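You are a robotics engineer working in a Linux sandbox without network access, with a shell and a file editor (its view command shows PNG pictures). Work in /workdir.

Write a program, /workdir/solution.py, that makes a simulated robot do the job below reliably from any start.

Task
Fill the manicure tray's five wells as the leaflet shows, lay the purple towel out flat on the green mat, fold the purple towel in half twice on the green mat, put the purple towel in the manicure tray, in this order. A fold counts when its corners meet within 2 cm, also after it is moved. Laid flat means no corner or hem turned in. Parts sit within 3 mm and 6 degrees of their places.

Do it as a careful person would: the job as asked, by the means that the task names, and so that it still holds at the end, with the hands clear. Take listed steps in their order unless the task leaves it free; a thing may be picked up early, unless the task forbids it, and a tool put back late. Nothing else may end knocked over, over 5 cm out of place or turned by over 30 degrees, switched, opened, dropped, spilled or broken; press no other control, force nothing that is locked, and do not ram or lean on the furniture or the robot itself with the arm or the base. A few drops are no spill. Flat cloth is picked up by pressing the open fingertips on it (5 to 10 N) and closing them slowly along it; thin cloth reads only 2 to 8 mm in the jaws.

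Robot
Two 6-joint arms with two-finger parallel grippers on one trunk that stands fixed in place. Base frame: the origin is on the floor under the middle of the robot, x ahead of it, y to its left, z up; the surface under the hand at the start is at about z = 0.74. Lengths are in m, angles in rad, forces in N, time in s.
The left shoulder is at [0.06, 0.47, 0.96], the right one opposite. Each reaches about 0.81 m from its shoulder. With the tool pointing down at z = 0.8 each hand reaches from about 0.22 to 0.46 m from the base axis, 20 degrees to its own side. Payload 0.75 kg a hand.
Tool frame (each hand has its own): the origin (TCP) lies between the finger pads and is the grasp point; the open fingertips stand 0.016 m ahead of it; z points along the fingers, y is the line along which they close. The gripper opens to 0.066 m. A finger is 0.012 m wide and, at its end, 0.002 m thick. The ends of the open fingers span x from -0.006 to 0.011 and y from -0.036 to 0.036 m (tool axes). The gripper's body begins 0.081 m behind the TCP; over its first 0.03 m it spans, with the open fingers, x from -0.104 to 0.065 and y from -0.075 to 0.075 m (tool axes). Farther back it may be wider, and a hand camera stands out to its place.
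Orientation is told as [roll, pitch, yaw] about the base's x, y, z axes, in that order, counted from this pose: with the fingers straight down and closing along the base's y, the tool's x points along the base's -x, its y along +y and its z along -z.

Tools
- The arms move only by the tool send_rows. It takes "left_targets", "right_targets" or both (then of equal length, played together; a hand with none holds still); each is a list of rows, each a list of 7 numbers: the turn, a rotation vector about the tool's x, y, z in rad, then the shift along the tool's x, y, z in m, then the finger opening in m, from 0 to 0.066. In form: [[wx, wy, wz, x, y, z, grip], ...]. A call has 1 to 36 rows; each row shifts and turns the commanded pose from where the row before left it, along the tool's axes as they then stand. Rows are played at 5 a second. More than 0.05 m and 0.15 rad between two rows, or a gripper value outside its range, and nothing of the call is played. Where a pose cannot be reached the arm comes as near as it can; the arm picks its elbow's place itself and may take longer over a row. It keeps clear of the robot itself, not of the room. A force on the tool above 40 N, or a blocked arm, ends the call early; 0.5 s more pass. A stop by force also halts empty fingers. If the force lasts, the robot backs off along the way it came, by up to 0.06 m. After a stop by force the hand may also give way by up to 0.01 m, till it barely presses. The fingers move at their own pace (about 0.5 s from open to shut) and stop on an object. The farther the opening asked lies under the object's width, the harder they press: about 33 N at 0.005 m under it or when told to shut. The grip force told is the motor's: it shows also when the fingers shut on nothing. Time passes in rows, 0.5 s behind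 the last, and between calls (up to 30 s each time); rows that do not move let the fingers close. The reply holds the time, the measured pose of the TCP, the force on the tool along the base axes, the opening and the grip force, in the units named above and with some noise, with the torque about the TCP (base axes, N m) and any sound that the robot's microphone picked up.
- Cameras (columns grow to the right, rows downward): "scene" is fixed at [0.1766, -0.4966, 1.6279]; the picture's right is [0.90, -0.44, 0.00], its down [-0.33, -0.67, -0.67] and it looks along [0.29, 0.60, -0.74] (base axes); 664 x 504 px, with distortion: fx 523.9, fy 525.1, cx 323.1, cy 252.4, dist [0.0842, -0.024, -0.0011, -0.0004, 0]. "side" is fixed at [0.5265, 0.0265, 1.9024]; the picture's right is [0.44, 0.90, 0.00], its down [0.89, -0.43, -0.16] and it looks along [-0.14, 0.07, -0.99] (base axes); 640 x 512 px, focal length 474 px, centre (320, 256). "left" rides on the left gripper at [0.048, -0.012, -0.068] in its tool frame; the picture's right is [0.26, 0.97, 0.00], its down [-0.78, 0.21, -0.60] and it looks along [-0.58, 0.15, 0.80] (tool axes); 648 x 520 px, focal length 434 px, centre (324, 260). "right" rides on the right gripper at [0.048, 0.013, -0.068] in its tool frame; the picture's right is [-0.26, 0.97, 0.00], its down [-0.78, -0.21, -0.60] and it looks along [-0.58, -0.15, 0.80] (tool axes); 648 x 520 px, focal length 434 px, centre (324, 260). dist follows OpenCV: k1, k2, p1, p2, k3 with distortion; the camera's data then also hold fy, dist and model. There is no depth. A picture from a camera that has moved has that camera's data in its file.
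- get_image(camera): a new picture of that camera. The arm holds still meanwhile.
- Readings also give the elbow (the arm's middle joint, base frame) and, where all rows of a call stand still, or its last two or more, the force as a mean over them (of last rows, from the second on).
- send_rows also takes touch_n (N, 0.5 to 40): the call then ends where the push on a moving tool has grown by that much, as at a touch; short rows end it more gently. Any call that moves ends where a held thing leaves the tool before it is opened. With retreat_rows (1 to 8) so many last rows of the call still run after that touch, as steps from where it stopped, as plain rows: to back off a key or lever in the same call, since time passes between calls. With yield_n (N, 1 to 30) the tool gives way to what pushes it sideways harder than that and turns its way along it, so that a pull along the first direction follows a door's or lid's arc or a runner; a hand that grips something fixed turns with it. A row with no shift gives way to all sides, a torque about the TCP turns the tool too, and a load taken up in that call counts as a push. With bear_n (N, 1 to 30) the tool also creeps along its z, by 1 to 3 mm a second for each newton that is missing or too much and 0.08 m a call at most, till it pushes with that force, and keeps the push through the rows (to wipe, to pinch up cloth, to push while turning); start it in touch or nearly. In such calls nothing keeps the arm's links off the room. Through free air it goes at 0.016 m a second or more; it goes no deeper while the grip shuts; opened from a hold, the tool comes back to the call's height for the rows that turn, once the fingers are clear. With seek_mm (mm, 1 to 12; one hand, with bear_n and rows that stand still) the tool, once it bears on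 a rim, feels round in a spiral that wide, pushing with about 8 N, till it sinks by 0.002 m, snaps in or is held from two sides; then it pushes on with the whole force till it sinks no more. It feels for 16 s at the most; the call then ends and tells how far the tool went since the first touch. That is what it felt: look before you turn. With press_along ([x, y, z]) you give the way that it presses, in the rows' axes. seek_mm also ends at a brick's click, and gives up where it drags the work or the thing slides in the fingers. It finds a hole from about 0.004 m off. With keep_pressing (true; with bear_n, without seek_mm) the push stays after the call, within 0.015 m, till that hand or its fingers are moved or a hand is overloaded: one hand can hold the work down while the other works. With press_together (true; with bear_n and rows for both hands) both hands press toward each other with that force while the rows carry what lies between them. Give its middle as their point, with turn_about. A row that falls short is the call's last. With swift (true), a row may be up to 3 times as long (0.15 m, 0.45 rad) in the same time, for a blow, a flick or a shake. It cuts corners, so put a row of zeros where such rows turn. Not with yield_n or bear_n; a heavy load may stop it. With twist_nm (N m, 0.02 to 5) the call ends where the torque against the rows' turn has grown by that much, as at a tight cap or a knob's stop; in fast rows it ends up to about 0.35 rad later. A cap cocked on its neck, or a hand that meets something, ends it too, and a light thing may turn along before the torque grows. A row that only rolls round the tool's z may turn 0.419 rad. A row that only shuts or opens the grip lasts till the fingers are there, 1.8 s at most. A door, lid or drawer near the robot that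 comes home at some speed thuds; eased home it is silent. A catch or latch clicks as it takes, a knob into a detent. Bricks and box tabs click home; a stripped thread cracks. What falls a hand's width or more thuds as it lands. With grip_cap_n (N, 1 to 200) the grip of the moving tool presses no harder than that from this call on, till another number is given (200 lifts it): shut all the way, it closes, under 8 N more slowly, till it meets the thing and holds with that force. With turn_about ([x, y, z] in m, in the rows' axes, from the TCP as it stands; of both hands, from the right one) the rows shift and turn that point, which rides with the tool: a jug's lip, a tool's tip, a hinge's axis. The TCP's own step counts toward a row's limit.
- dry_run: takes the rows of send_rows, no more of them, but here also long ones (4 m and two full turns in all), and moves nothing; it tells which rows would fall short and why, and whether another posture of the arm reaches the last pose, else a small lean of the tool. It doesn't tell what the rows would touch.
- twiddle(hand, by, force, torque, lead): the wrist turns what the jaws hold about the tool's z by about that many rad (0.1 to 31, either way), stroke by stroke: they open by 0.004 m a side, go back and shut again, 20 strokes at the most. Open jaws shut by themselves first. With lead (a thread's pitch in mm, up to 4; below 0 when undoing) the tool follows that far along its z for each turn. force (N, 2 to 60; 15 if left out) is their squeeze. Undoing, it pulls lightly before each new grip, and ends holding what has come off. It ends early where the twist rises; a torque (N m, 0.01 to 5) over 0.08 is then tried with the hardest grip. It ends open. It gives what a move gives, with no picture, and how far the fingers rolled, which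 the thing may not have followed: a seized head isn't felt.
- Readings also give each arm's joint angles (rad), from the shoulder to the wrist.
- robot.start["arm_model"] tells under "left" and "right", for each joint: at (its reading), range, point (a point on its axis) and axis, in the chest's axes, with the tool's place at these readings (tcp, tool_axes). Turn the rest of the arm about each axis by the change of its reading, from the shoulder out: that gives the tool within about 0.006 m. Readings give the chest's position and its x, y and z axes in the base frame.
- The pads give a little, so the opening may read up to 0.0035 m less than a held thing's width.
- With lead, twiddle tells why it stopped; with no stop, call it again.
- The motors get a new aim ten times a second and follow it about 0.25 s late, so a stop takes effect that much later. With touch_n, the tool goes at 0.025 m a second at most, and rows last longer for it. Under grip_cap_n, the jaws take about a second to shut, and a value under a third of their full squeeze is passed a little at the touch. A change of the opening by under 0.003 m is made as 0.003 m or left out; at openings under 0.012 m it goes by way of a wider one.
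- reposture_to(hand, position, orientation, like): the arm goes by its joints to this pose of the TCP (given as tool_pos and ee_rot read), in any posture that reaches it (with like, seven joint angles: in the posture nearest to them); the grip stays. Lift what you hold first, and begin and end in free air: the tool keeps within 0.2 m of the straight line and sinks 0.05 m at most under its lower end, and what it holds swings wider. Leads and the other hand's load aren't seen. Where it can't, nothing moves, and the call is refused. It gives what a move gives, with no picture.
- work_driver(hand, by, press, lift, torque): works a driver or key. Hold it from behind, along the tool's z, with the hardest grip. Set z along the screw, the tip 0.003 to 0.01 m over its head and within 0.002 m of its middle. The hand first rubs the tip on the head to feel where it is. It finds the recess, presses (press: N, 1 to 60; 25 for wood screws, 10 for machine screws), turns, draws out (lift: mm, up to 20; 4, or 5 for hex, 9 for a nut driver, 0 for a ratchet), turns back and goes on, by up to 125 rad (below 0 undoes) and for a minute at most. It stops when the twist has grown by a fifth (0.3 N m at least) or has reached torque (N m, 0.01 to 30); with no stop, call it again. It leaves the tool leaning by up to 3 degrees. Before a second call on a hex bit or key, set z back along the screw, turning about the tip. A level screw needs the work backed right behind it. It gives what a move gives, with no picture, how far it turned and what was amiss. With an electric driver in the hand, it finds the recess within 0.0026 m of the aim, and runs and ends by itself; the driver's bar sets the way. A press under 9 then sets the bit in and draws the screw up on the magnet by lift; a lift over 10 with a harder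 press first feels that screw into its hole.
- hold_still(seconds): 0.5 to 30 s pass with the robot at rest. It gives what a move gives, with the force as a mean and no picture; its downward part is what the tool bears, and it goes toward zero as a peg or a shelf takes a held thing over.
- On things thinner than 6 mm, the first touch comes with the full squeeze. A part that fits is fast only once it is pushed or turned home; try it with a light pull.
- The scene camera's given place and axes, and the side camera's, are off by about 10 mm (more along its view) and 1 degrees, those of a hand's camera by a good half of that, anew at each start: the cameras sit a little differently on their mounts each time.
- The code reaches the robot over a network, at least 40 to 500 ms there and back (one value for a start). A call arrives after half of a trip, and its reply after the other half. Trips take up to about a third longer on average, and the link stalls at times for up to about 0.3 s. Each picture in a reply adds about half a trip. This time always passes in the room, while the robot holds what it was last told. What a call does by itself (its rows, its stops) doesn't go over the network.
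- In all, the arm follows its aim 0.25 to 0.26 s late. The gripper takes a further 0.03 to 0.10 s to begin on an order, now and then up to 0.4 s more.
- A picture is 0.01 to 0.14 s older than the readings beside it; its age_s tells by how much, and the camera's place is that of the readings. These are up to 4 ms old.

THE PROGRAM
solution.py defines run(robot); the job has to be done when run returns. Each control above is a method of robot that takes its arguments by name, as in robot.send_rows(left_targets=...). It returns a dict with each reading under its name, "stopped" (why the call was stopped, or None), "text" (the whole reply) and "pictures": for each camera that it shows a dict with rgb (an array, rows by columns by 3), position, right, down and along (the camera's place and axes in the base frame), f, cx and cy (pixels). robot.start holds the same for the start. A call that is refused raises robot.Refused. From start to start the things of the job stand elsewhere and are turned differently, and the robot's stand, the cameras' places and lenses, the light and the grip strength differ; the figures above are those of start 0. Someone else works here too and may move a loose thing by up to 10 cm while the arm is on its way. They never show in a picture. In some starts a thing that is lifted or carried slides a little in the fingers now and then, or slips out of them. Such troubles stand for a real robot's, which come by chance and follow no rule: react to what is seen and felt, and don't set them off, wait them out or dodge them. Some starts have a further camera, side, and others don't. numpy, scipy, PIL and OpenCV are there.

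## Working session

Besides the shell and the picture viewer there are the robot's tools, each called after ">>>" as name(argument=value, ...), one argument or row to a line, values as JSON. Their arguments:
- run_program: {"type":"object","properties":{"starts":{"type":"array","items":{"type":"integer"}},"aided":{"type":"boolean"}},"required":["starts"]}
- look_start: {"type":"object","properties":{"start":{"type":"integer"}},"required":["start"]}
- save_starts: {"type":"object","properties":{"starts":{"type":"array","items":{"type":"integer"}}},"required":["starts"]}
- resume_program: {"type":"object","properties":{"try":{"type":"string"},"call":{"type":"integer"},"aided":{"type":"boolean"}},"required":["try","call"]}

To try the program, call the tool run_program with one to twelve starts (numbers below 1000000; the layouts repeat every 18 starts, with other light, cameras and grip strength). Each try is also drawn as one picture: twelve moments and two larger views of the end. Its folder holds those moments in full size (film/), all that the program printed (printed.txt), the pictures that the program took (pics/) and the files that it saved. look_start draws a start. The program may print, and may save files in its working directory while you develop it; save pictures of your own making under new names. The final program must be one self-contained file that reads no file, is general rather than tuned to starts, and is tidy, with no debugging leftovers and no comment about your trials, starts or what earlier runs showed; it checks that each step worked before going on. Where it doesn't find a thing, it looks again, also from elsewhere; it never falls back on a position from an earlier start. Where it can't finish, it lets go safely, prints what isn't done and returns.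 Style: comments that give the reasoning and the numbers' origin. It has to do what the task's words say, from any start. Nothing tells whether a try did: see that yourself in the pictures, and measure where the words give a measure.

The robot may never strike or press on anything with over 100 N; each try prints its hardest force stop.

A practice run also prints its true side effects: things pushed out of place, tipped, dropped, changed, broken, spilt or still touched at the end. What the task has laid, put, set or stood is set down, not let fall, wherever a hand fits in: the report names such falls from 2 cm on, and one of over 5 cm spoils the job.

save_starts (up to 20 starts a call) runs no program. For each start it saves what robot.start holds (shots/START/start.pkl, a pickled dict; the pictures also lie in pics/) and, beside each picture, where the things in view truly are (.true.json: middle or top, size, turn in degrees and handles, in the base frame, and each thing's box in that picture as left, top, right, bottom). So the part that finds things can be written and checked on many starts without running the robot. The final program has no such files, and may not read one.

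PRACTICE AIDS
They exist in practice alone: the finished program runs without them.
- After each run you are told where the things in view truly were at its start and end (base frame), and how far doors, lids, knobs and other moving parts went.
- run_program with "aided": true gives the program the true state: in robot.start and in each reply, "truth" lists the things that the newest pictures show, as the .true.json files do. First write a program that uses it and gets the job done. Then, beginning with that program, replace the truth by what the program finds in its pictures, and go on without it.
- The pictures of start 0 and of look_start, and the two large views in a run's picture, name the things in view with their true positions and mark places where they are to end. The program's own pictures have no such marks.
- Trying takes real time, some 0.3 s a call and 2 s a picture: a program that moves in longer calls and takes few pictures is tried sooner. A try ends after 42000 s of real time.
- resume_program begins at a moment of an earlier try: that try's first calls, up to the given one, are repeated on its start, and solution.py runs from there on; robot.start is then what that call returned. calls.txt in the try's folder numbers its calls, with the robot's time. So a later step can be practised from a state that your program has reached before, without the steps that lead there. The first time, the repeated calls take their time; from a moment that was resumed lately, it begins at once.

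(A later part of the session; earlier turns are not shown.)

```bash
cd /workdir; d=$(ls -d runs/* | tail -1); echo $d; sed 's/  */ /g' $d/notes.txt
```

```text
runs/012_start5
[0 0s v0] restored filled 436.2 436.2 0.0
[8 445s v5] footprint 0.0290 514,-102:58 584,-331:91 548,-317:96 496,-150:100 590,-100:110 500,-199:139 670,-177:140 | 533,-90,20 516,-240,3 626,-323,3 591,-155,43 open 0.26 top 73
[13 453s v6] down r w37.1 f0 miss[ -3.5 -2.5 -11.3] F[-12.4, -3.4, 18.4] 533,-90,20 516,-240,3 631,-322,3 591,-156,43 open 0.27 top 73
[15 456s v7] shut r w4.6 f33 miss[ -6. 2.4 -11.7] F[-14.3, -5.5, 17.1] 533,-90,20 516,-240,3 643,-313,3 594,-156,43 open 0.26 top 73
[17 458s v8] up r w4.4 f33 miss[ 5.3 4. 22.3] F[6.6, 1.6, -7.2] 533,-90,20 516,-240,3 624,-325,3 596,-158,42 open 0.26 top 73
[25 470s v12] tip [392.4 -34. 122. ] 396,-38,108 462,-69,289 384,-5,526 365,22,228 open 0.1 top 555
[25 470s v12] L 0.4380365281571846
[32 484s v16] footprint 0.0320 407,23:95 475,-111:113 376,-253:122 298,-95:124 304,-137:126 429,-245:128 315,-34:135 | 410,28,6 435,-242,4 395,-177,225 375,-67,11 open 0.28 top 268
[37 492s v17] down l w39.4 f0 miss[ -1.7 2.6 -12.4] F[-6.5, 8.4, 15.3] 411,24,6 435,-242,4 395,-177,225 375,-67,11 open 0.28 top 268
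[39 495s v18] shut l w2.7 f27 miss[ -6.9 0.4 -12.6] F[-9.0, 13.9, 16.1] 407,-4,9 435,-242,4 395,-177,225 378,-66,11 open 0.27 top 270
[41 497s v19] up l w2.6 f26 miss[ 2.9 -5.9 23.2] F[3.7, -6.2, -6.5] 397,3,23 435,-242,4 395,-177,225 375,-64,11 open 0.28 top 268
[41 497s v19] CKPT diag
[47 504s v23] stretched l w2.5 f26 miss[ 1.9 3.2 10.7] F[12.4, -8.5, 5.3] r w4.1 f33 miss[-1.9 0.8 12.4] F[15.4, 14.1, 7.3] 419,259,315 404,-41,82 449,-152,284 420,80,91 open 0.15 top 324
[52 515s v25] laid l w2.4 f27 miss[6.1 1.2 0.2] F[-12.7, 5.2, 7.7] r w4.1 f33 miss[ 2.8 -0.5 0.5] F[-10.0, -5.7, 5.4] 563,261,11 341,-40,9 582,-152,1 369,82,6 open 0.56 top 24
[52 515s v25] CKPT W
[54 516s v26] open l w22.5 f0 miss[ 4.1 -0.1 0.8] F[-14.7, 5.1, 6.2] 561,256,8 341,-40,9 582,-152,1 369,82,6 open 0.56 top 24
[62 526s v30] footprint 0.0639 569,263:46 573,-152:65 556,-176:71 372,80:99 342,-40:104 535,-160:131 518,-180:147 | 571,269,21 341,-40,9 582,-152,1 369,82,6 open 0.57 top 26
[67 533s v31] down l w38.3 f0 miss[ -3.3 3.2 -10.7] F[-3.2, 4.6, 16.1] 571,269,21 341,-40,9 582,-152,1 371,79,4 open 0.56 top 26
[69 536s v32] shut l w3.9 f33 miss[ 3. 5.9 -11. ] F[-10.2, 9.5, 16.0] 568,269,23 341,-41,9 582,-152,2 402,74,5 open 0.55 top 28
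[71 538s v33] up l w3.8 f33 miss[ 7.9 -4. 19.3] F[-0.9, -1.1, -6.4] 568,269,24 340,-41,9 582,-152,1 397,85,22 open 0.56 top 32
[77 545s v37] stretched l w3.8 f33 miss[14.5 26. 10.7] F[11.7, -18.2, 8.6] r w4.1 f34 miss[ 14.9 -13.6 2.3] F[3.5, 13.3, 3.9] 437,253,107 387,162,263 422,-25,356 409,256,361 open 0.14 top 387
[82 557s v39] laid l w3.6 f33 miss[ 8.7 21.8 -1.9] F[12.5, -8.6, 8.9] r w4.2 f33 miss[ 9.3 -18.5 -4.9] F[9.3, 9.8, 5.4] 407,239,7 548,171,20 641,-31,7 617,258,9 open 0.34 top 42
[85 559s v41] open l w21.6 f0 miss[ 8.8 22.5 -2.6] F[-1.8, 0.6, 0.4] r w22.5 f1 miss[ 2.8 -11. -5.2] F[12.6, 10.7, 4.4] 407,239,7 547,169,20 638,-30,10 611,253,13 open 0.34 top 46
[88 564s v41] !! send_rows None {'left hand out of reach, approached as far as the arm can': 'row 4 (row 4: the arm is stretched; short by 0.009 m and 0.017 rad)'}
[99 572s v47] footprint 0.0426 645,-93:75 439,201:87 677,227:101 580,-63:136 653,-30:148 | 420,238,7 552,151,20 648,-70,6 678,230,20 open 0.39 top 42
[99 572s v47] CKPT lay1
[99 572s v47] Traceback (most recent call last):
 File "solution.py", line 1942, in run
 try: f(SPY)
 ~^^^^^
 File "solution.py", line 2084, in run
 h.pinch({k:min(f.corners(),key=lambda c:norm(c[0]-[mx-.18,my-.21*MIRROR[k]]))[:2] for k in SHOULDER},facing=2.3)
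 ~~~~~~~^^^^^^^^^^^^^^^^^^^^^^^^^^^^^^^^^^^^^^^^^^^^^^^^^^^^^^^^^^^^^^^^^^^^^^^^^^^^^^^^^^^^^^^^^^^^^^^^^^^^^^^^^
 File "solution.py", line 1838, in pinch
 raise Setback("that part of the towel is out of reach")
<run_path>.Setback: that part of the towel is out of reach

[99 572s v47] end real 555 cpu 11 MB 237
```

```bash
cd /workdir && ls && wc -l src/*.py && cat src/h_cloth.py && cat exp/e6.py
```

```text
dev.py
ed.py
exp
mk.sh
mont.py
pics
runs
shots
show.py
solution.py
src
start0
v
  165 src/a_kin.py
  213 src/b_view.py
  261 src/c_calib.py
  192 src/d_rig.py
  264 src/e_parts.py
  271 src/f_bench.py
  386 src/g_filling.py
  147 src/h_cloth.py
 1899 total


# ======================================================================================
# Seeing and holding cloth
# ======================================================================================

TOWEL = np.array([0.30, 0.40])               # measured on the flat towel
LAYER = 0.004                                # its thickness
NIP = np.array([FINGER_MIDDLE, 0.0, TIP])    # where cloth leaves the jaws, in the tool's frame


class Footprint:
    """The ground that the towel covers: the places that look purple in every view that shows them."""

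    def __init__(self, views, z=MAT_Z + LAYER / 2):
        self.views, self.grid = views, Grid(*WORK_AREA, 0.002)
        masks = [ndimage.binary_fill_holes(view.paint("purple")) for view in views]
        patches = blobs(painted_share(views, masks, at_height(self.grid.xy, z)) > 0.85, 300)
        if not patches:
            raise Setback("the towel is not to be seen there")
        self.mask = ndimage.binary_fill_holes(patches[0])
        self.points = self.grid.xy[self.mask]
        self.area = len(self.points) * self.grid.cell ** 2
        self.outline = self.grid.points(outlines(self.mask, 1.0)[0][0])

    def corners(self, reach=14):
        """The outline's pointed places as (point, direction into the cloth, angle), sharpest first."""
        ring = self.outline
        before, after = (unit(np.roll(ring, shift, axis=0) - ring) for shift in (reach, -reach))
        inward = unit(before + after)
        convex = sample(self.mask.view(np.uint8), self.grid.cells(ring + 0.008 * inward)) > 0.5
        angles = np.where(convex, np.arccos(np.clip((before * after).sum(axis=1), -1, 1)), np.pi)
        peaks = np.flatnonzero((angles == ndimage.minimum_filter1d(angles, reach + 1, mode="wrap")) & (angles < 2.7))
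        return [(ring[i], inward[i], angles[i]) for i in sorted(peaks, key=angles.__getitem__)]


class Hands:
    """Pinching, carrying and letting go of cloth. Places are those of the nip between the fingertips."""

    def __init__(self, bench):
        self.bench, self.rig = bench, bench.rig
        self.holding = set()

    def nip(self, side):
        return self.rig.aim[side].outer(NIP)

    def yaw(self, side):
        """Where the hand's camera would face if the fingers were swung straight down."""
        R = self.rig.aim[side].R
        upright = tool_axes(0.0, np.arccos(np.clip(-R[2, 2], -1, 1)), heading(R[:, 2])) @ DOWN_POSE
        return heading(-upright.T @ R[:, 0])

    def pose_at(self, side, point, yaw, lean=(0.0, 0.0), spare=0.01):
        """The hand with its nip at a point and its fingers swung by the level vector `lean`,
        and by as much more outward as it takes to get there."""
        for extra in np.arange(0, 1.5, 0.04):
            swing = np.add(lean, extra * outward(side, point)[:2])
            R = tool_axes(yaw, norm(swing), heading(swing))
            tool = Pose(point - R @ NIP, R)
            if self.bench.allows(side, tool, spare):
                return tool
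        raise Setback("the towel would have to go beyond the arm's reach")

    def pinch_pose(self, side, edge, inward, bite, slack=0.5, facing=None):
        """The best (cost, pose) with one fingertip `bite` inside an edge and the other just outside it."""
        best = (np.inf, None)
        for off in np.linspace(-slack, slack, 1 + 2 * int(np.ceil(slack / 0.13))):
            across = heading(inward) + off
            point = self.bench.ground(edge + inward * bite - towards(across) * (bite + 0.008) / 2)
            bearing = heading(outward(side, point)) if facing is None else facing
            yaw = bearing + wrap(across + np.pi / 2 - bearing, np.pi)
            for lean in np.arange(0, 0.8, 0.06) * np.sign(towards(yaw) @ outward(side, point)[:2]):
                cost = abs(off) + 0.6 * lean ** 2
                R = tool_axes(yaw, lean, yaw)
                tool = Pose(point - R @ NIP, R)
                if (cost < best[0] and self.bench.allows(side, tool, 0.008)
                        and self.bench.room(side, tool, bite, ["tray"], touching=True) > 0.004):
                    best = (cost, tool)
        return best

    def pinch(self, grips, bite=0.03, slack=0.5, facing=None):
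        """Take hold of the cloth's edge with each named hand; `grips` gives (point, inward direction)."""
        rig = self.rig
        tools = {side: self.pinch_pose(side, *grip, bite, slack, facing and facing * MIRROR[side])[1] for side, grip in grips.items()}
        if None in tools.values():
            raise Setback("that part of the towel is out of reach")
        opening = bite + 0.008
        self.bench.travel({side: tool.shifted(UP * 0.08) for side, tool in tools.items()}, TABLE_Z + 0.14,
                          grips={side: opening for side in tools})
        rig.creep({side: tool.shifted(UP * 0.025) for side, tool in tools.items()}, [0.5, 1.0])
        pressed = {side: tool.shifted(-UP * (0.001 + 0.025 * norm((tool.p - SHOULDER[side])[:2]) ** 2))
                   for side, tool in tools.items()}
        rig.follow({side: [tool] for side, tool in pressed.items()}, 0.008)
        self.spy("down", tools)
        sweeps = {side: tool.R[:, 1] * np.sign(tool.R[:2, 1] @ grips[side][1]) * opening / 2
                  for side, tool in tools.items()}
        rig.follow({side: [pressed[side].shifted(sweeps[side])] for side in tools}, 0.002,
                   grips={side: 0.0 for side in tools}, rest=2, grip_cap_n=200)
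        self.holding |= set(tools)
        self.spy("shut", tools)
        rig.follow({side: [tool.shifted(sweeps[side] + UP * 0.04)] for side, tool in tools.items()}, 0.012)
        self.spy("up", tools)

    def spy(self, tag, sides):
        pass

    def carry(self, paths, yaws=None, leans=None, step=0.025, rest=0):
        """Take the nips through their lists of points, turning evenly to the given yaws and leans."""
        poses = {}
        for side, path in paths.items():
            line = np.vstack([self.nip(side), path])
            shares = np.linspace(0, 1, 1 + len(path) * max(1, 8 // len(path)))[1:]
            points = np.array([np.interp(shares, np.linspace(0, 1, len(line)), axis) for axis in line.T]).T
            # Counted from the arm's own direction, the yaw never passes through the wrist's stop.
            first = wrap(self.yaw(side) - heading(outward(side, line[0])))
            last = wrap(yaws[side] - heading(outward(side, line[-1]))) if yaws else first
            lean = np.asarray(leans[side] if leans else (0.0, 0.0))
            poses[side] = [self.pose_at(side, point, heading(outward(side, point)) + first + share * (last - first),
                                        share * lean) for point, share in zip(points, shares)]
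        self.rig.follow(poses, step, rest=rest)

    def let_go(self, backs):
        """Open the named hands and draw each away along its level direction, then up."""
        rig = self.rig
        rig.set_jaws({side: [0.022] for side in backs})
        self.holding -= set(backs)
        self.spy("open", backs)
        self.carry({side: [self.nip(side) + at_height(0.02 * back, 0.03), self.nip(side) + at_height(0.02 * back, 0.09)]
                    for side, back in backs.items()}, step=0.015)
        rig.set_jaws({side: [OPEN] for side in backs})

    def look_at(self, point, distance=0.4, turns=(0.6, -0.6), sides=None):
        """Views of the cloth round a point, by the free hands and the fixed cameras."""
        bench, views = self.bench, []
        sides = [side for side in sides or SHOULDER if side not in self.holding]
        for offset in turns:
            goals = {}
            for side in sides:
                other = goals.get(OTHER[side], bench.hub(OTHER[side]) if OTHER[side] in sides else self.rig.aim[OTHER[side]])
                posts = (bench.viewpoint(side, point, heading(outward(side, point)) + offset, distance + more, 0.1, other)
                         for more in (0, 0.08, 0.16))
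                goals[side] = next(filter(None, posts), bench.hub(side))
            bench.travel(goals, rest=1)
            views += [self.rig.look(side) for side in sides]
        views += bench.fixed_views()
        bench.register(views)
        return views
def hang(h,side):
    b=h.bench;o=OTHER[side];m=MIRROR[side]
    top=np.array([b.mat.p[0]-.12,-.03*m,1.30])
    b.travel({o:b.hub(o)})
    p=h.nip(side)
    h.carry({side:[at_height(.7*p+.3*top,1.0),top]},{side:heading(outward(side,top))+1.5*m},step=.03,rest=3)
    views=[]
    for dx,dy in((-.13,.36),(.13,.3)):
        q=np.array([.4+dx,dy*m,.95]);a=heading(top-q)
        b.travel({o:h.pose_at(o,q,a,.55*towards(a))},rest=1);views.append(b.rig.look(o))
    views+=b.fixed_views()
    xy=Grid(top-.14,top+.14,.008).xy.reshape(-1,2)
    P=np.vstack([at_height(xy,z) for z in np.arange(.75,1.12,.008)])
    P=P[painted_share(views,[v.paint('purple') for v in views],P)>.9]
    tip=P[P[:,2].argmin()];note('tip',tip*1000-[0,0,740],tw())
    for v in views: v.entry['pts']=[([tip],(0,255,255))]
    return norm(tip-h.nip(side))
def trail(h,side,L):
    b=h.bench;m=MIRROR[side];x=b.mat.p[0]-.11
    h.carry({side:[[x,.09*m,MAT_Z+L+.0],[x,-.03*m,MAT_Z+L-.05],[x,-.13*m,MAT_Z+L-.11],[x,-(.45*L)*m,MAT_Z+.6*L]]},step=.02)
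    c=np.array([x,-.05*m,MAT_Z])
    f=Footprint(h.look_at(c,.28))
    return max(f.corners(),key=lambda c:norm(c[0]-h.nip(side)[:2]))

def drape(h,span,L,y0,x1,yaw0,yaw1):
    b=h.bench;fr=b.mat.p[0]+TABLE_FRONT;x0=max(fr-.03,.23)
    def P(*pts): return {k:[[x,y0-MIRROR[k]*s/2,MAT_Z+z] for x,s,z in pts] for k in SHOULDER}
    def Y(a): return {k:a*MIRROR[k] for k in SHOULDER}
    h.carry({k:[at_height(h.nip(k),MAT_Z+.3)] for k in SHOULDER})
    h.carry(P((.42,span-.1,L+.12),(.42,span,L+.08)),Y(yaw0),rest=2)
    b.fixed_views();h.spy('stretched',SHOULDER)
    h.carry(P((x0,span,L+.05)),Y(yaw0),rest=2)
    r1=x1-fr
    arc=[(x0,span,L-.05)]+[(fr+(L-.05+s*(r1-L+.05))*np.sin(s*np.pi/2),span,(L-.05+s*(r1-L+.05))*np.cos(s*np.pi/2)) for s in (.2,.4,.6,.75,.9)]
    h.carry(P(*arc),Y(yaw1),step=.018)
    h.carry(P((x1,span,.006)),Y(yaw1),step=.01)
    h.spy('laid',SHOULDER)
def flat_view(h,x):
    return Footprint(h.look_at(np.array([x,h.bench.mat.p[1]-.03,MAT_Z]),.45))
@spied
def run(robot):
    b,tag,ex=restore(robot);h=Hands(b);VERB.clear()
    c=at_height(TRUTH['purple towel']['centre'],.74)
    f=Footprint(h.look_at(c,.35,(1.2,0,-1.2),['right']))
    c=min(f.corners(),key=lambda c:abs(c[2]-1.6)+h.pinch_pose('right',c[0],c[1],.03,1.2)[0])
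    side='right';h.pinch({side:c[:2]},slack=1.2)
    for i in range(3):
        L=hang(h,side);note('L',L)
        c=trail(h,side,L);o=OTHER[side]
        h.pinch({o:c[:2]},slack=1.5)
        if L>.43:break
        h.let_go({side:np.zeros(2)});side=o
    ckpt(b,'diag',L=L)
    mx,my=b.mat.p[:2]
    drape(h,.42,.24,.05,mx+.06,.4,.4)
    ckpt(b,'W')
    h.let_go({'left':np.array([0,1.])})
    f=Footprint(h.look_at(np.array([mx-.08,.06,MAT_Z]),.35))
    c=min(f.corners(),key=lambda c:norm(c[0]-[mx-.2,.13]))
    h.pinch({'left':c[:2]},facing=1.6)
    drape(h,.35,.29,my-.015,mx+.115,1.57,.8)
    h.let_go({k:unit([1,-MIRROR[k]]) for k in SHOULDER})
    f=flat_view(h,mx)
    ckpt(b,'lay1')
    h.pinch({k:min(f.corners(),key=lambda c:norm(c[0]-[mx-.18,my-.21*MIRROR[k]]))[:2] for k in SHOULDER},facing=2.3)
    drape(h,.365,.29,my-.015,mx+.115,1.57,.8)
    h.let_go({k:unit([1,-MIRROR[k]]) for k in SHOULDER})
    f=flat_view(h,mx)
    ckpt(b,'lay2')
```

```bash
cd /workdir && cat exp/dbg.py && cat show.py && cat mk.sh && cat ed.py && cat runs/012_start5/notes.txt
```

```text
# ---- development only ----
import pickle, time, traceback
np.set_printoptions(precision=1, suppress=True, linewidth=200)
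LOG=[]; TRUTH={}; T0=time.time()
def T_up(r):
    for t in r.get('truth') or []: TRUTH[t['name']+('T' if 'top' in t else '')]=t
class Spy:
    def __init__(s,robot): s._r=robot; s.start=robot.start; s.Refused=robot.Refused; s.n=0; s.t=0; T_up(robot.start)
    def __getattr__(s,name):
        def f(**kw):
            s.n+=1; r=getattr(s._r,name)(**kw); T_up(r); s.t=r.get('t',s.t)
            if name=='get_image': s.pic=r['pictures'][kw['camera']]
            ex={k:r[k] for k in r if k not in s.start and 'allow' not in k and 'mean' not in k and k not in('taken','truth')}
            if ex or r['stopped']: note('!!',name,r['stopped'],ex)
            return r
        return f
SPY=None
import builtins
NOTES=[]
def note(*a): NOTES.append(' '.join(map(str,(f'[{SPY.n} {SPY.t:.0f}s v{len(LOG)}]',)+a)))
def print(*a,**k): note('##',*a)
_look=Rig.look
def look(self,camera,picture=None):
    v=_look(self,camera,picture); p=dict(picture or SPY.pic)
    p['rgb']=cv2.imencode('.png',p['rgb'])[1]
    v.idx=len(LOG); e=dict(n=SPY.n,cam=camera,pic=p,truth=dict(TRUTH),x=self.cal.x.copy(),slot=self.cal.slot,tools={k:(self.tool(k).p,self.tool(k).R,self.width(k)) for k in SHOULDER})
    LOG.append(e); v.entry=e; LIVE.add(v)
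    return v
import weakref
LIVE=weakref.WeakSet()
cv2.setNumThreads(1)
View.__del__=lambda v:hasattr(v,"entry") and freeze(v)
def freeze(v): v.entry.update(pose=(v.pose.p,v.pose.R),gains=v.gains,hidden=np.packbits(v.hidden),joints=v.joints)
Rig.look=look
def dump():
    for v in LIVE: freeze(v)
    pickle.dump(LOG,open('log.pkl','wb'))
def spied(f):
    def run(robot):
        global SPY
        SPY=Spy(robot)
        try: f(SPY)
        except Exception: note(traceback.format_exc()[-900:]);builtins.print(traceback.format_exc()[-200:])
        dump(); note('end real',round(time.time()-T0),'cpu',round(time.process_time()),'MB',__import__('resource').getrusage(0).ru_maxrss//1000);open('notes.txt','w').write('\n'.join(NOTES)+'\n');builtins.print(NOTES[-1])
    return run
NM=dict(zip(PARTS,['remover bottle','nail buffer block','cuticle cream jar','red polish bottle','pink polish bottle']))
def true_pose(b,part):
    if NM[part] not in TRUTH: return None
    W=b.mat@Pose(at_height(TRUTH['green matT']['top'],.74),np.eye(3)).inv();t=TRUTH[NM[part]]
    return W@Pose(t['centre'],turn_z(np.radians(t['yaw']-90))),t['tilt']
def vs_truth(b,part,pose):
    t=true_pose(b,part)
    if t is None: return ''
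    return 'err',(pose.outer(UP*part.height/2)-t[0].p)*1000,'yaw %.0f'%np.degrees(wrap(heading(pose.R[:,0])-heading(t[0].R[:,0]),np.pi/2 if part.square else 2*np.pi)),'tilt %.0f/%s'%(np.degrees(np.arccos(min(1,pose.R[2,2]))),t[1])
def hook(cls,name,after=None,before=None):
    f=getattr(cls,name)
    def g(self,*a,**k):
        if before: before(self,*a)
        r=f(self,*a,**k)
        if after: after(self,r,*a)
        return r
    setattr(cls,name,g)
_fp=fit_part;LAST=[0]
def fit_part(views,part,guesses,modes):
    pose,c=_fp(views,part,guesses,modes);LAST[0]=round(float(c),2)
    for v in views: v.entry['fit']=(PARTS.index(part),pose.p,pose.R,c,guesses[0].p,guesses[0].R,np.array(modes))
    return pose,c
hook(Filling,'locate',lambda s,r,p:note('locate',p.name,r.p*1000,LAST,*vs_truth(s.bench,p,r)))
hook(Filling,'plan',lambda s,r,*a:note('plan',r[0],'lean',LEANS[r[1][1]],r[2].p*1000))
hook(Filling,'expect',lambda s,r,k,*a:note('expect',LAST,'miss',s.rig.miss(k)*1000))
hook(Filling,'measure_hold',lambda s,r,k,*a:note('hold',LAST,'w %.1f'%(s.rig.width(k)*1000),s.bench.loads[k][1].p*1000,'miss',s.rig.miss(k)*1000,*vs_truth(s.bench,s.bench.loads[k][0],r)))
hook(Filling,'release',before=lambda s,k,p:note('release miss',s.rig.miss(k)*1000,'tray',s.rig.cal.x[s.rig.cal.slot['tray']]*1000))
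hook(Bench,'sweep',before=lambda s:note('sweep'))
def _mv(s,r,paths,step=0.03,*a):
    if step<=0.01 and VERB: note('   miss',*[s.miss(k)*1000 for k in paths])
VERB=[1]
hook(Rig,'follow',_mv)
def _tr(s,r,views):
    W=s.mat@Pose(at_height(TRUTH['green matT']['top'],.74),np.eye(3)).inv() if TRUTH else None
    for v in views: v.entry['x']=s.cal.x.copy()
    if W and VERB:
        t=W.inv()@s.tray;tt=TRUTH['manicure tray'];note('   reg',r,'tray err',(t.p-tt['centre'])[:2]*1000,'%.1f'%(np.degrees(heading(t.R[:,0]))-tt['yaw']),tt['centre'])
hook(Bench,'register',_tr)
import os,glob
def _enc(o):
    if isinstance(o,Pose): return ('P',o.p,o.R)
    if isinstance(o,Part): return ('Q',PARTS.index(o))
    if isinstance(o,dict): return ('D',[(_enc(k),_enc(v)) for k,v in o.items()])
    return ('V',o)
def _dec(o):
    return Pose(o[1],o[2]) if o[0]=='P' else PARTS[o[1]] if o[0]=='Q' else {_dec(k):_dec(v) for k,v in o[1]} if o[0]=='D' else o[1]
def ckpt(b,tag,**extra):
    g=b.rig
    d=dict(tag=tag,t=SPY.t,q=np.r_[g.reply['left_joint angles'],g.reply['right_joint angles']],cal=_enc(vars(g.cal)),places=_enc(b.places),extra=_enc(extra),truth=dict(TRUTH),reply={k:v for k,v in g.reply.items() if k!='pictures'},
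           rig=_enc({k:v for k,v in vars(g).items() if k not in('robot','reply','cal')}))
    pickle.dump(d,open(f'ckpt_{SPY.n}.pkl','wb'));note('CKPT',tag)
def restore(robot):
    s=robot.start;best=None
    C=[pickle.load(open(f,'rb')) for f in glob.glob('/workdir/runs/*/ckpt_*.pkl')] if not EMB else pickle.loads(__import__('base64').b64decode(EMB))
    q=np.r_[s['left_joint angles'],s['right_joint angles']] if 'left_joint angles' in s else None
    d=min(C,key=lambda d:abs(d['t']-s['t'])*.01+(0 if q is None else norm(d['q']-q)))
    note('restored',d['tag'],d['t'],s['t'],None if q is None else norm(d['q']-q))
    g=Rig.__new__(Rig);vars(g).update(_dec(d['rig']));g.robot=robot;g.reply=d['reply'];g.cal=Calibration.__new__(Calibration);vars(g.cal).update(_dec(d['cal']))
    b=Bench(g);b.places=_dec(d['places']);TRUTH.update({**d['truth'],**TRUTH})
    return b,d['tag'],_dec(d['extra'])
EMB=None
def tw():
    t=TRUTH.get('purple towel')
    return '' if not t else ' '.join(','.join('%d'%round(x*1000-(740 if i==2 else 0)) for i,x in enumerate(c)) for c in t['own_corners'])+' open %s top %d'%(t['lies_open'],t['top_z']*1000-740)
SPYPICS=[1]
def _spy(s,tag,sides):
    if SPYPICS:
        for k in sides: s.rig.look(k)
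    note('  ',tag,*['%s w%.1f f%.0f miss%s F%s'%(k[0],s.rig.width(k)*1000,s.rig.reply[k+'_finger_force'],s.rig.miss(k)[3:]*1000,s.rig.reply[k+'_contact_force']) for k in sides],tw())
Hands.spy=_spy
def _fpr(s,r,views,*a):
    for v in views: v.entry['pts']=[(at_height(s.outline[::2],MAT_Z+.002),(0,255,255))]
    note('footprint %.4f'%s.area,*['%d,%d:%d'%(*(c[0]*1000),np.degrees(c[2])) for c in s.corners()[:7]],'|',tw())
hook(Footprint,'__init__',_fpr)
"""show.py run cols scale idx... : logged views with overlays"""
import sys,os
from dev import *
G={};exec(lib(),G);globals().update({k:v for k,v in G.items() if k[:2]!='__'})
def draw(v):
    e=v.e;im=v.bgr.copy()
    fr={k:Pose(at_height(e['x'][e['slot'][k]],.74),turn_z(e['x'][e['slot'][k]][2])) for k in LANDMARKS}
    if os.environ.get('T'):
        mark_landmark(v,'tray',fr['tray'],.12)
        if 'tray' in v.marks: dots(im,v.project(v.pose.outer(v.marks['tray'])),(0,0,255),1)
        P=np.vstack([fr['tray'].outer(rect(np.zeros(3),LANDMARKS['tray'],0,.022,60))]+[fr['tray'].outer(at_height(p.well.p[:2]+(circle(4)*1.414 if p.square else circle(24))*(p.radius+.002),.022)) for p in PARTS])
        dots(im,v.project(P),(255,255,0),1)
    if 'fit' in e:
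        p=PARTS[e['fit'][0]];P=Pose(*e['fit'][1:3]);dots(im,v.project(P.outer(rim(v,p,P)[0])),(0,255,255),1)
    for pts,col in e.get('pts',[]): dots(im,v.project(np.array(pts)),col,3 if len(pts)<10 else 1)
    if os.environ.get('C') and 'purple towel' in e['truth']:
        for k,q in enumerate(v.project(np.array(e['truth']['purple towel']['own_corners']))):
            dots(im,q,(0,255,0),2);cv2.putText(im,str(k),tuple(np.clip(q+4,-99,999).astype(int).tolist()),0,.6,(0,255,0),2)
    return im
if __name__=='__main__':
    if os.path.exists('v/m.png'): os.remove('v/m.png')
    ims=[];lab=[]
    for a in sys.argv[3:]:
        if '_' in a: V=views_of(a.replace('_','_start'),G);r=a;continue
        for i in (range(*map(int,a.split(':'))) if ':' in a else [int(a)]):
            ims.append(draw(V[i]));lab.append(f'{r} {i} {V.log[i]["cam"]}')
    mont(ims,int(sys.argv[1]),'v/m.png',float(sys.argv[2]),lab)
#!/bin/sh
cd /workdir; cat src/*.py exp/dbg.py exp/$1.py > solution.py; python3 -c "exec(open('solution.py').read())"; date
class Ed:
    def __init__(s,f): s.f='/workdir/src/'+f; s.s=open(s.f).read()
    def __enter__(s): return s
    def __exit__(s,t,*a):
        if t is None: open(s.f,'w').write(s.s)
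    def __call__(s,a,b):
        assert s.s.count(a)==1,(s.s.count(a),a)
        s.s=s.s.replace(a,b)
    def between(s,a,b,new):
        assert s.s.count(a)==1,(s.s.count(a),a)
        i=s.s.index(a);j=s.s.index(b,i+1) if b else len(s.s);s.s=s.s[:i]+new+s.s[j:]
[0 0s v0] restored filled 436.2 436.2 0.0
[8 445s v5] footprint 0.0290 514,-102:58 584,-331:91 548,-317:96 496,-150:100 590,-100:110 500,-199:139 670,-177:140 | 533,-90,20 516,-240,3 626,-323,3 591,-155,43 open 0.26 top 73
[13 453s v6]    down r w37.1 f0 miss[ -3.5  -2.5 -11.3] F[-12.4, -3.4, 18.4] 533,-90,20 516,-240,3 631,-322,3 591,-156,43 open 0.27 top 73
[15 456s v7]    shut r w4.6 f33 miss[ -6.    2.4 -11.7] F[-14.3, -5.5, 17.1] 533,-90,20 516,-240,3 643,-313,3 594,-156,43 open 0.26 top 73
[17 458s v8]    up r w4.4 f33 miss[ 5.3  4.  22.3] F[6.6, 1.6, -7.2] 533,-90,20 516,-240,3 624,-325,3 596,-158,42 open 0.26 top 73
[25 470s v12] tip [392.4 -34.  122. ] 396,-38,108 462,-69,289 384,-5,526 365,22,228 open 0.1 top 555
[25 470s v12] L 0.4380365281571846
[32 484s v16] footprint 0.0320 407,23:95 475,-111:113 376,-253:122 298,-95:124 304,-137:126 429,-245:128 315,-34:135 | 410,28,6 435,-242,4 395,-177,225 375,-67,11 open 0.28 top 268
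[37 492s v17]    down l w39.4 f0 miss[ -1.7   2.6 -12.4] F[-6.5, 8.4, 15.3] 411,24,6 435,-242,4 395,-177,225 375,-67,11 open 0.28 top 268
[39 495s v18]    shut l w2.7 f27 miss[ -6.9   0.4 -12.6] F[-9.0, 13.9, 16.1] 407,-4,9 435,-242,4 395,-177,225 378,-66,11 open 0.27 top 270
[41 497s v19]    up l w2.6 f26 miss[ 2.9 -5.9 23.2] F[3.7, -6.2, -6.5] 397,3,23 435,-242,4 395,-177,225 375,-64,11 open 0.28 top 268
[41 497s v19] CKPT diag
[47 504s v23]    stretched l w2.5 f26 miss[ 1.9  3.2 10.7] F[12.4, -8.5, 5.3] r w4.1 f33 miss[-1.9  0.8 12.4] F[15.4, 14.1, 7.3] 419,259,315 404,-41,82 449,-152,284 420,80,91 open 0.15 top 324
[52 515s v25]    laid l w2.4 f27 miss[6.1 1.2 0.2] F[-12.7, 5.2, 7.7] r w4.1 f33 miss[ 2.8 -0.5  0.5] F[-10.0, -5.7, 5.4] 563,261,11 341,-40,9 582,-152,1 369,82,6 open 0.56 top 24
[52 515s v25] CKPT W
[54 516s v26]    open l w22.5 f0 miss[ 4.1 -0.1  0.8] F[-14.7, 5.1, 6.2] 561,256,8 341,-40,9 582,-152,1 369,82,6 open 0.56 top 24
[62 526s v30] footprint 0.0639 569,263:46 573,-152:65 556,-176:71 372,80:99 342,-40:104 535,-160:131 518,-180:147 | 571,269,21 341,-40,9 582,-152,1 369,82,6 open 0.57 top 26
[67 533s v31]    down l w38.3 f0 miss[ -3.3   3.2 -10.7] F[-3.2, 4.6, 16.1] 571,269,21 341,-40,9 582,-152,1 371,79,4 open 0.56 top 26
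[69 536s v32]    shut l w3.9 f33 miss[  3.    5.9 -11. ] F[-10.2, 9.5, 16.0] 568,269,23 341,-41,9 582,-152,2 402,74,5 open 0.55 top 28
[71 538s v33]    up l w3.8 f33 miss[ 7.9 -4.  19.3] F[-0.9, -1.1, -6.4] 568,269,24 340,-41,9 582,-152,1 397,85,22 open 0.56 top 32
[77 545s v37]    stretched l w3.8 f33 miss[14.5 26.  10.7] F[11.7, -18.2, 8.6] r w4.1 f34 miss[ 14.9 -13.6   2.3] F[3.5, 13.3, 3.9] 437,253,107 387,162,263 422,-25,356 409,256,361 open 0.14 top 387
[82 557s v39]    laid l w3.6 f33 miss[ 8.7 21.8 -1.9] F[12.5, -8.6, 8.9] r w4.2 f33 miss[  9.3 -18.5  -4.9] F[9.3, 9.8, 5.4] 407,239,7 548,171,20 641,-31,7 617,258,9 open 0.34 top 42
[85 559s v41]    open l w21.6 f0 miss[ 8.8 22.5 -2.6] F[-1.8, 0.6, 0.4] r w22.5 f1 miss[  2.8 -11.   -5.2] F[12.6, 10.7, 4.4] 407,239,7 547,169,20 638,-30,10 611,253,13 open 0.34 top 46
[88 564s v41] !! send_rows None {'left hand out of reach, approached as far as the arm can': 'row 4 (row 4: the arm is stretched; short by 0.009 m and 0.017 rad)'}
[99 572s v47] footprint 0.0426 645,-93:75 439,201:87 677,227:101 580,-63:136 653,-30:148 | 420,238,7 552,151,20 648,-70,6 678,230,20 open 0.39 top 42
[99 572s v47] CKPT lay1
[99 572s v47] Traceback (most recent call last):
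  File "solution.py", line 1942, in run
    try: f(SPY)
         ~^^^^^
  File "solution.py", line 2084, in run
    h.pinch({k:min(f.corners(),key=lambda c:norm(c[0]-[mx-.18,my-.21*MIRROR[k]]))[:2] for k in SHOULDER},facing=2.3)
    ~~~~~~~^^^^^^^^^^^^^^^^^^^^^^^^^^^^^^^^^^^^^^^^^^^^^^^^^^^^^^^^^^^^^^^^^^^^^^^^^^^^^^^^^^^^^^^^^^^^^^^^^^^^^^^^^
  File "solution.py", line 1838, in pinch
    raise Setback("that part of the towel is out of reach")
<run_path>.Setback: that part of the towel is out of reach

[99 572s v47] end real 555 cpu 11 MB 237
```

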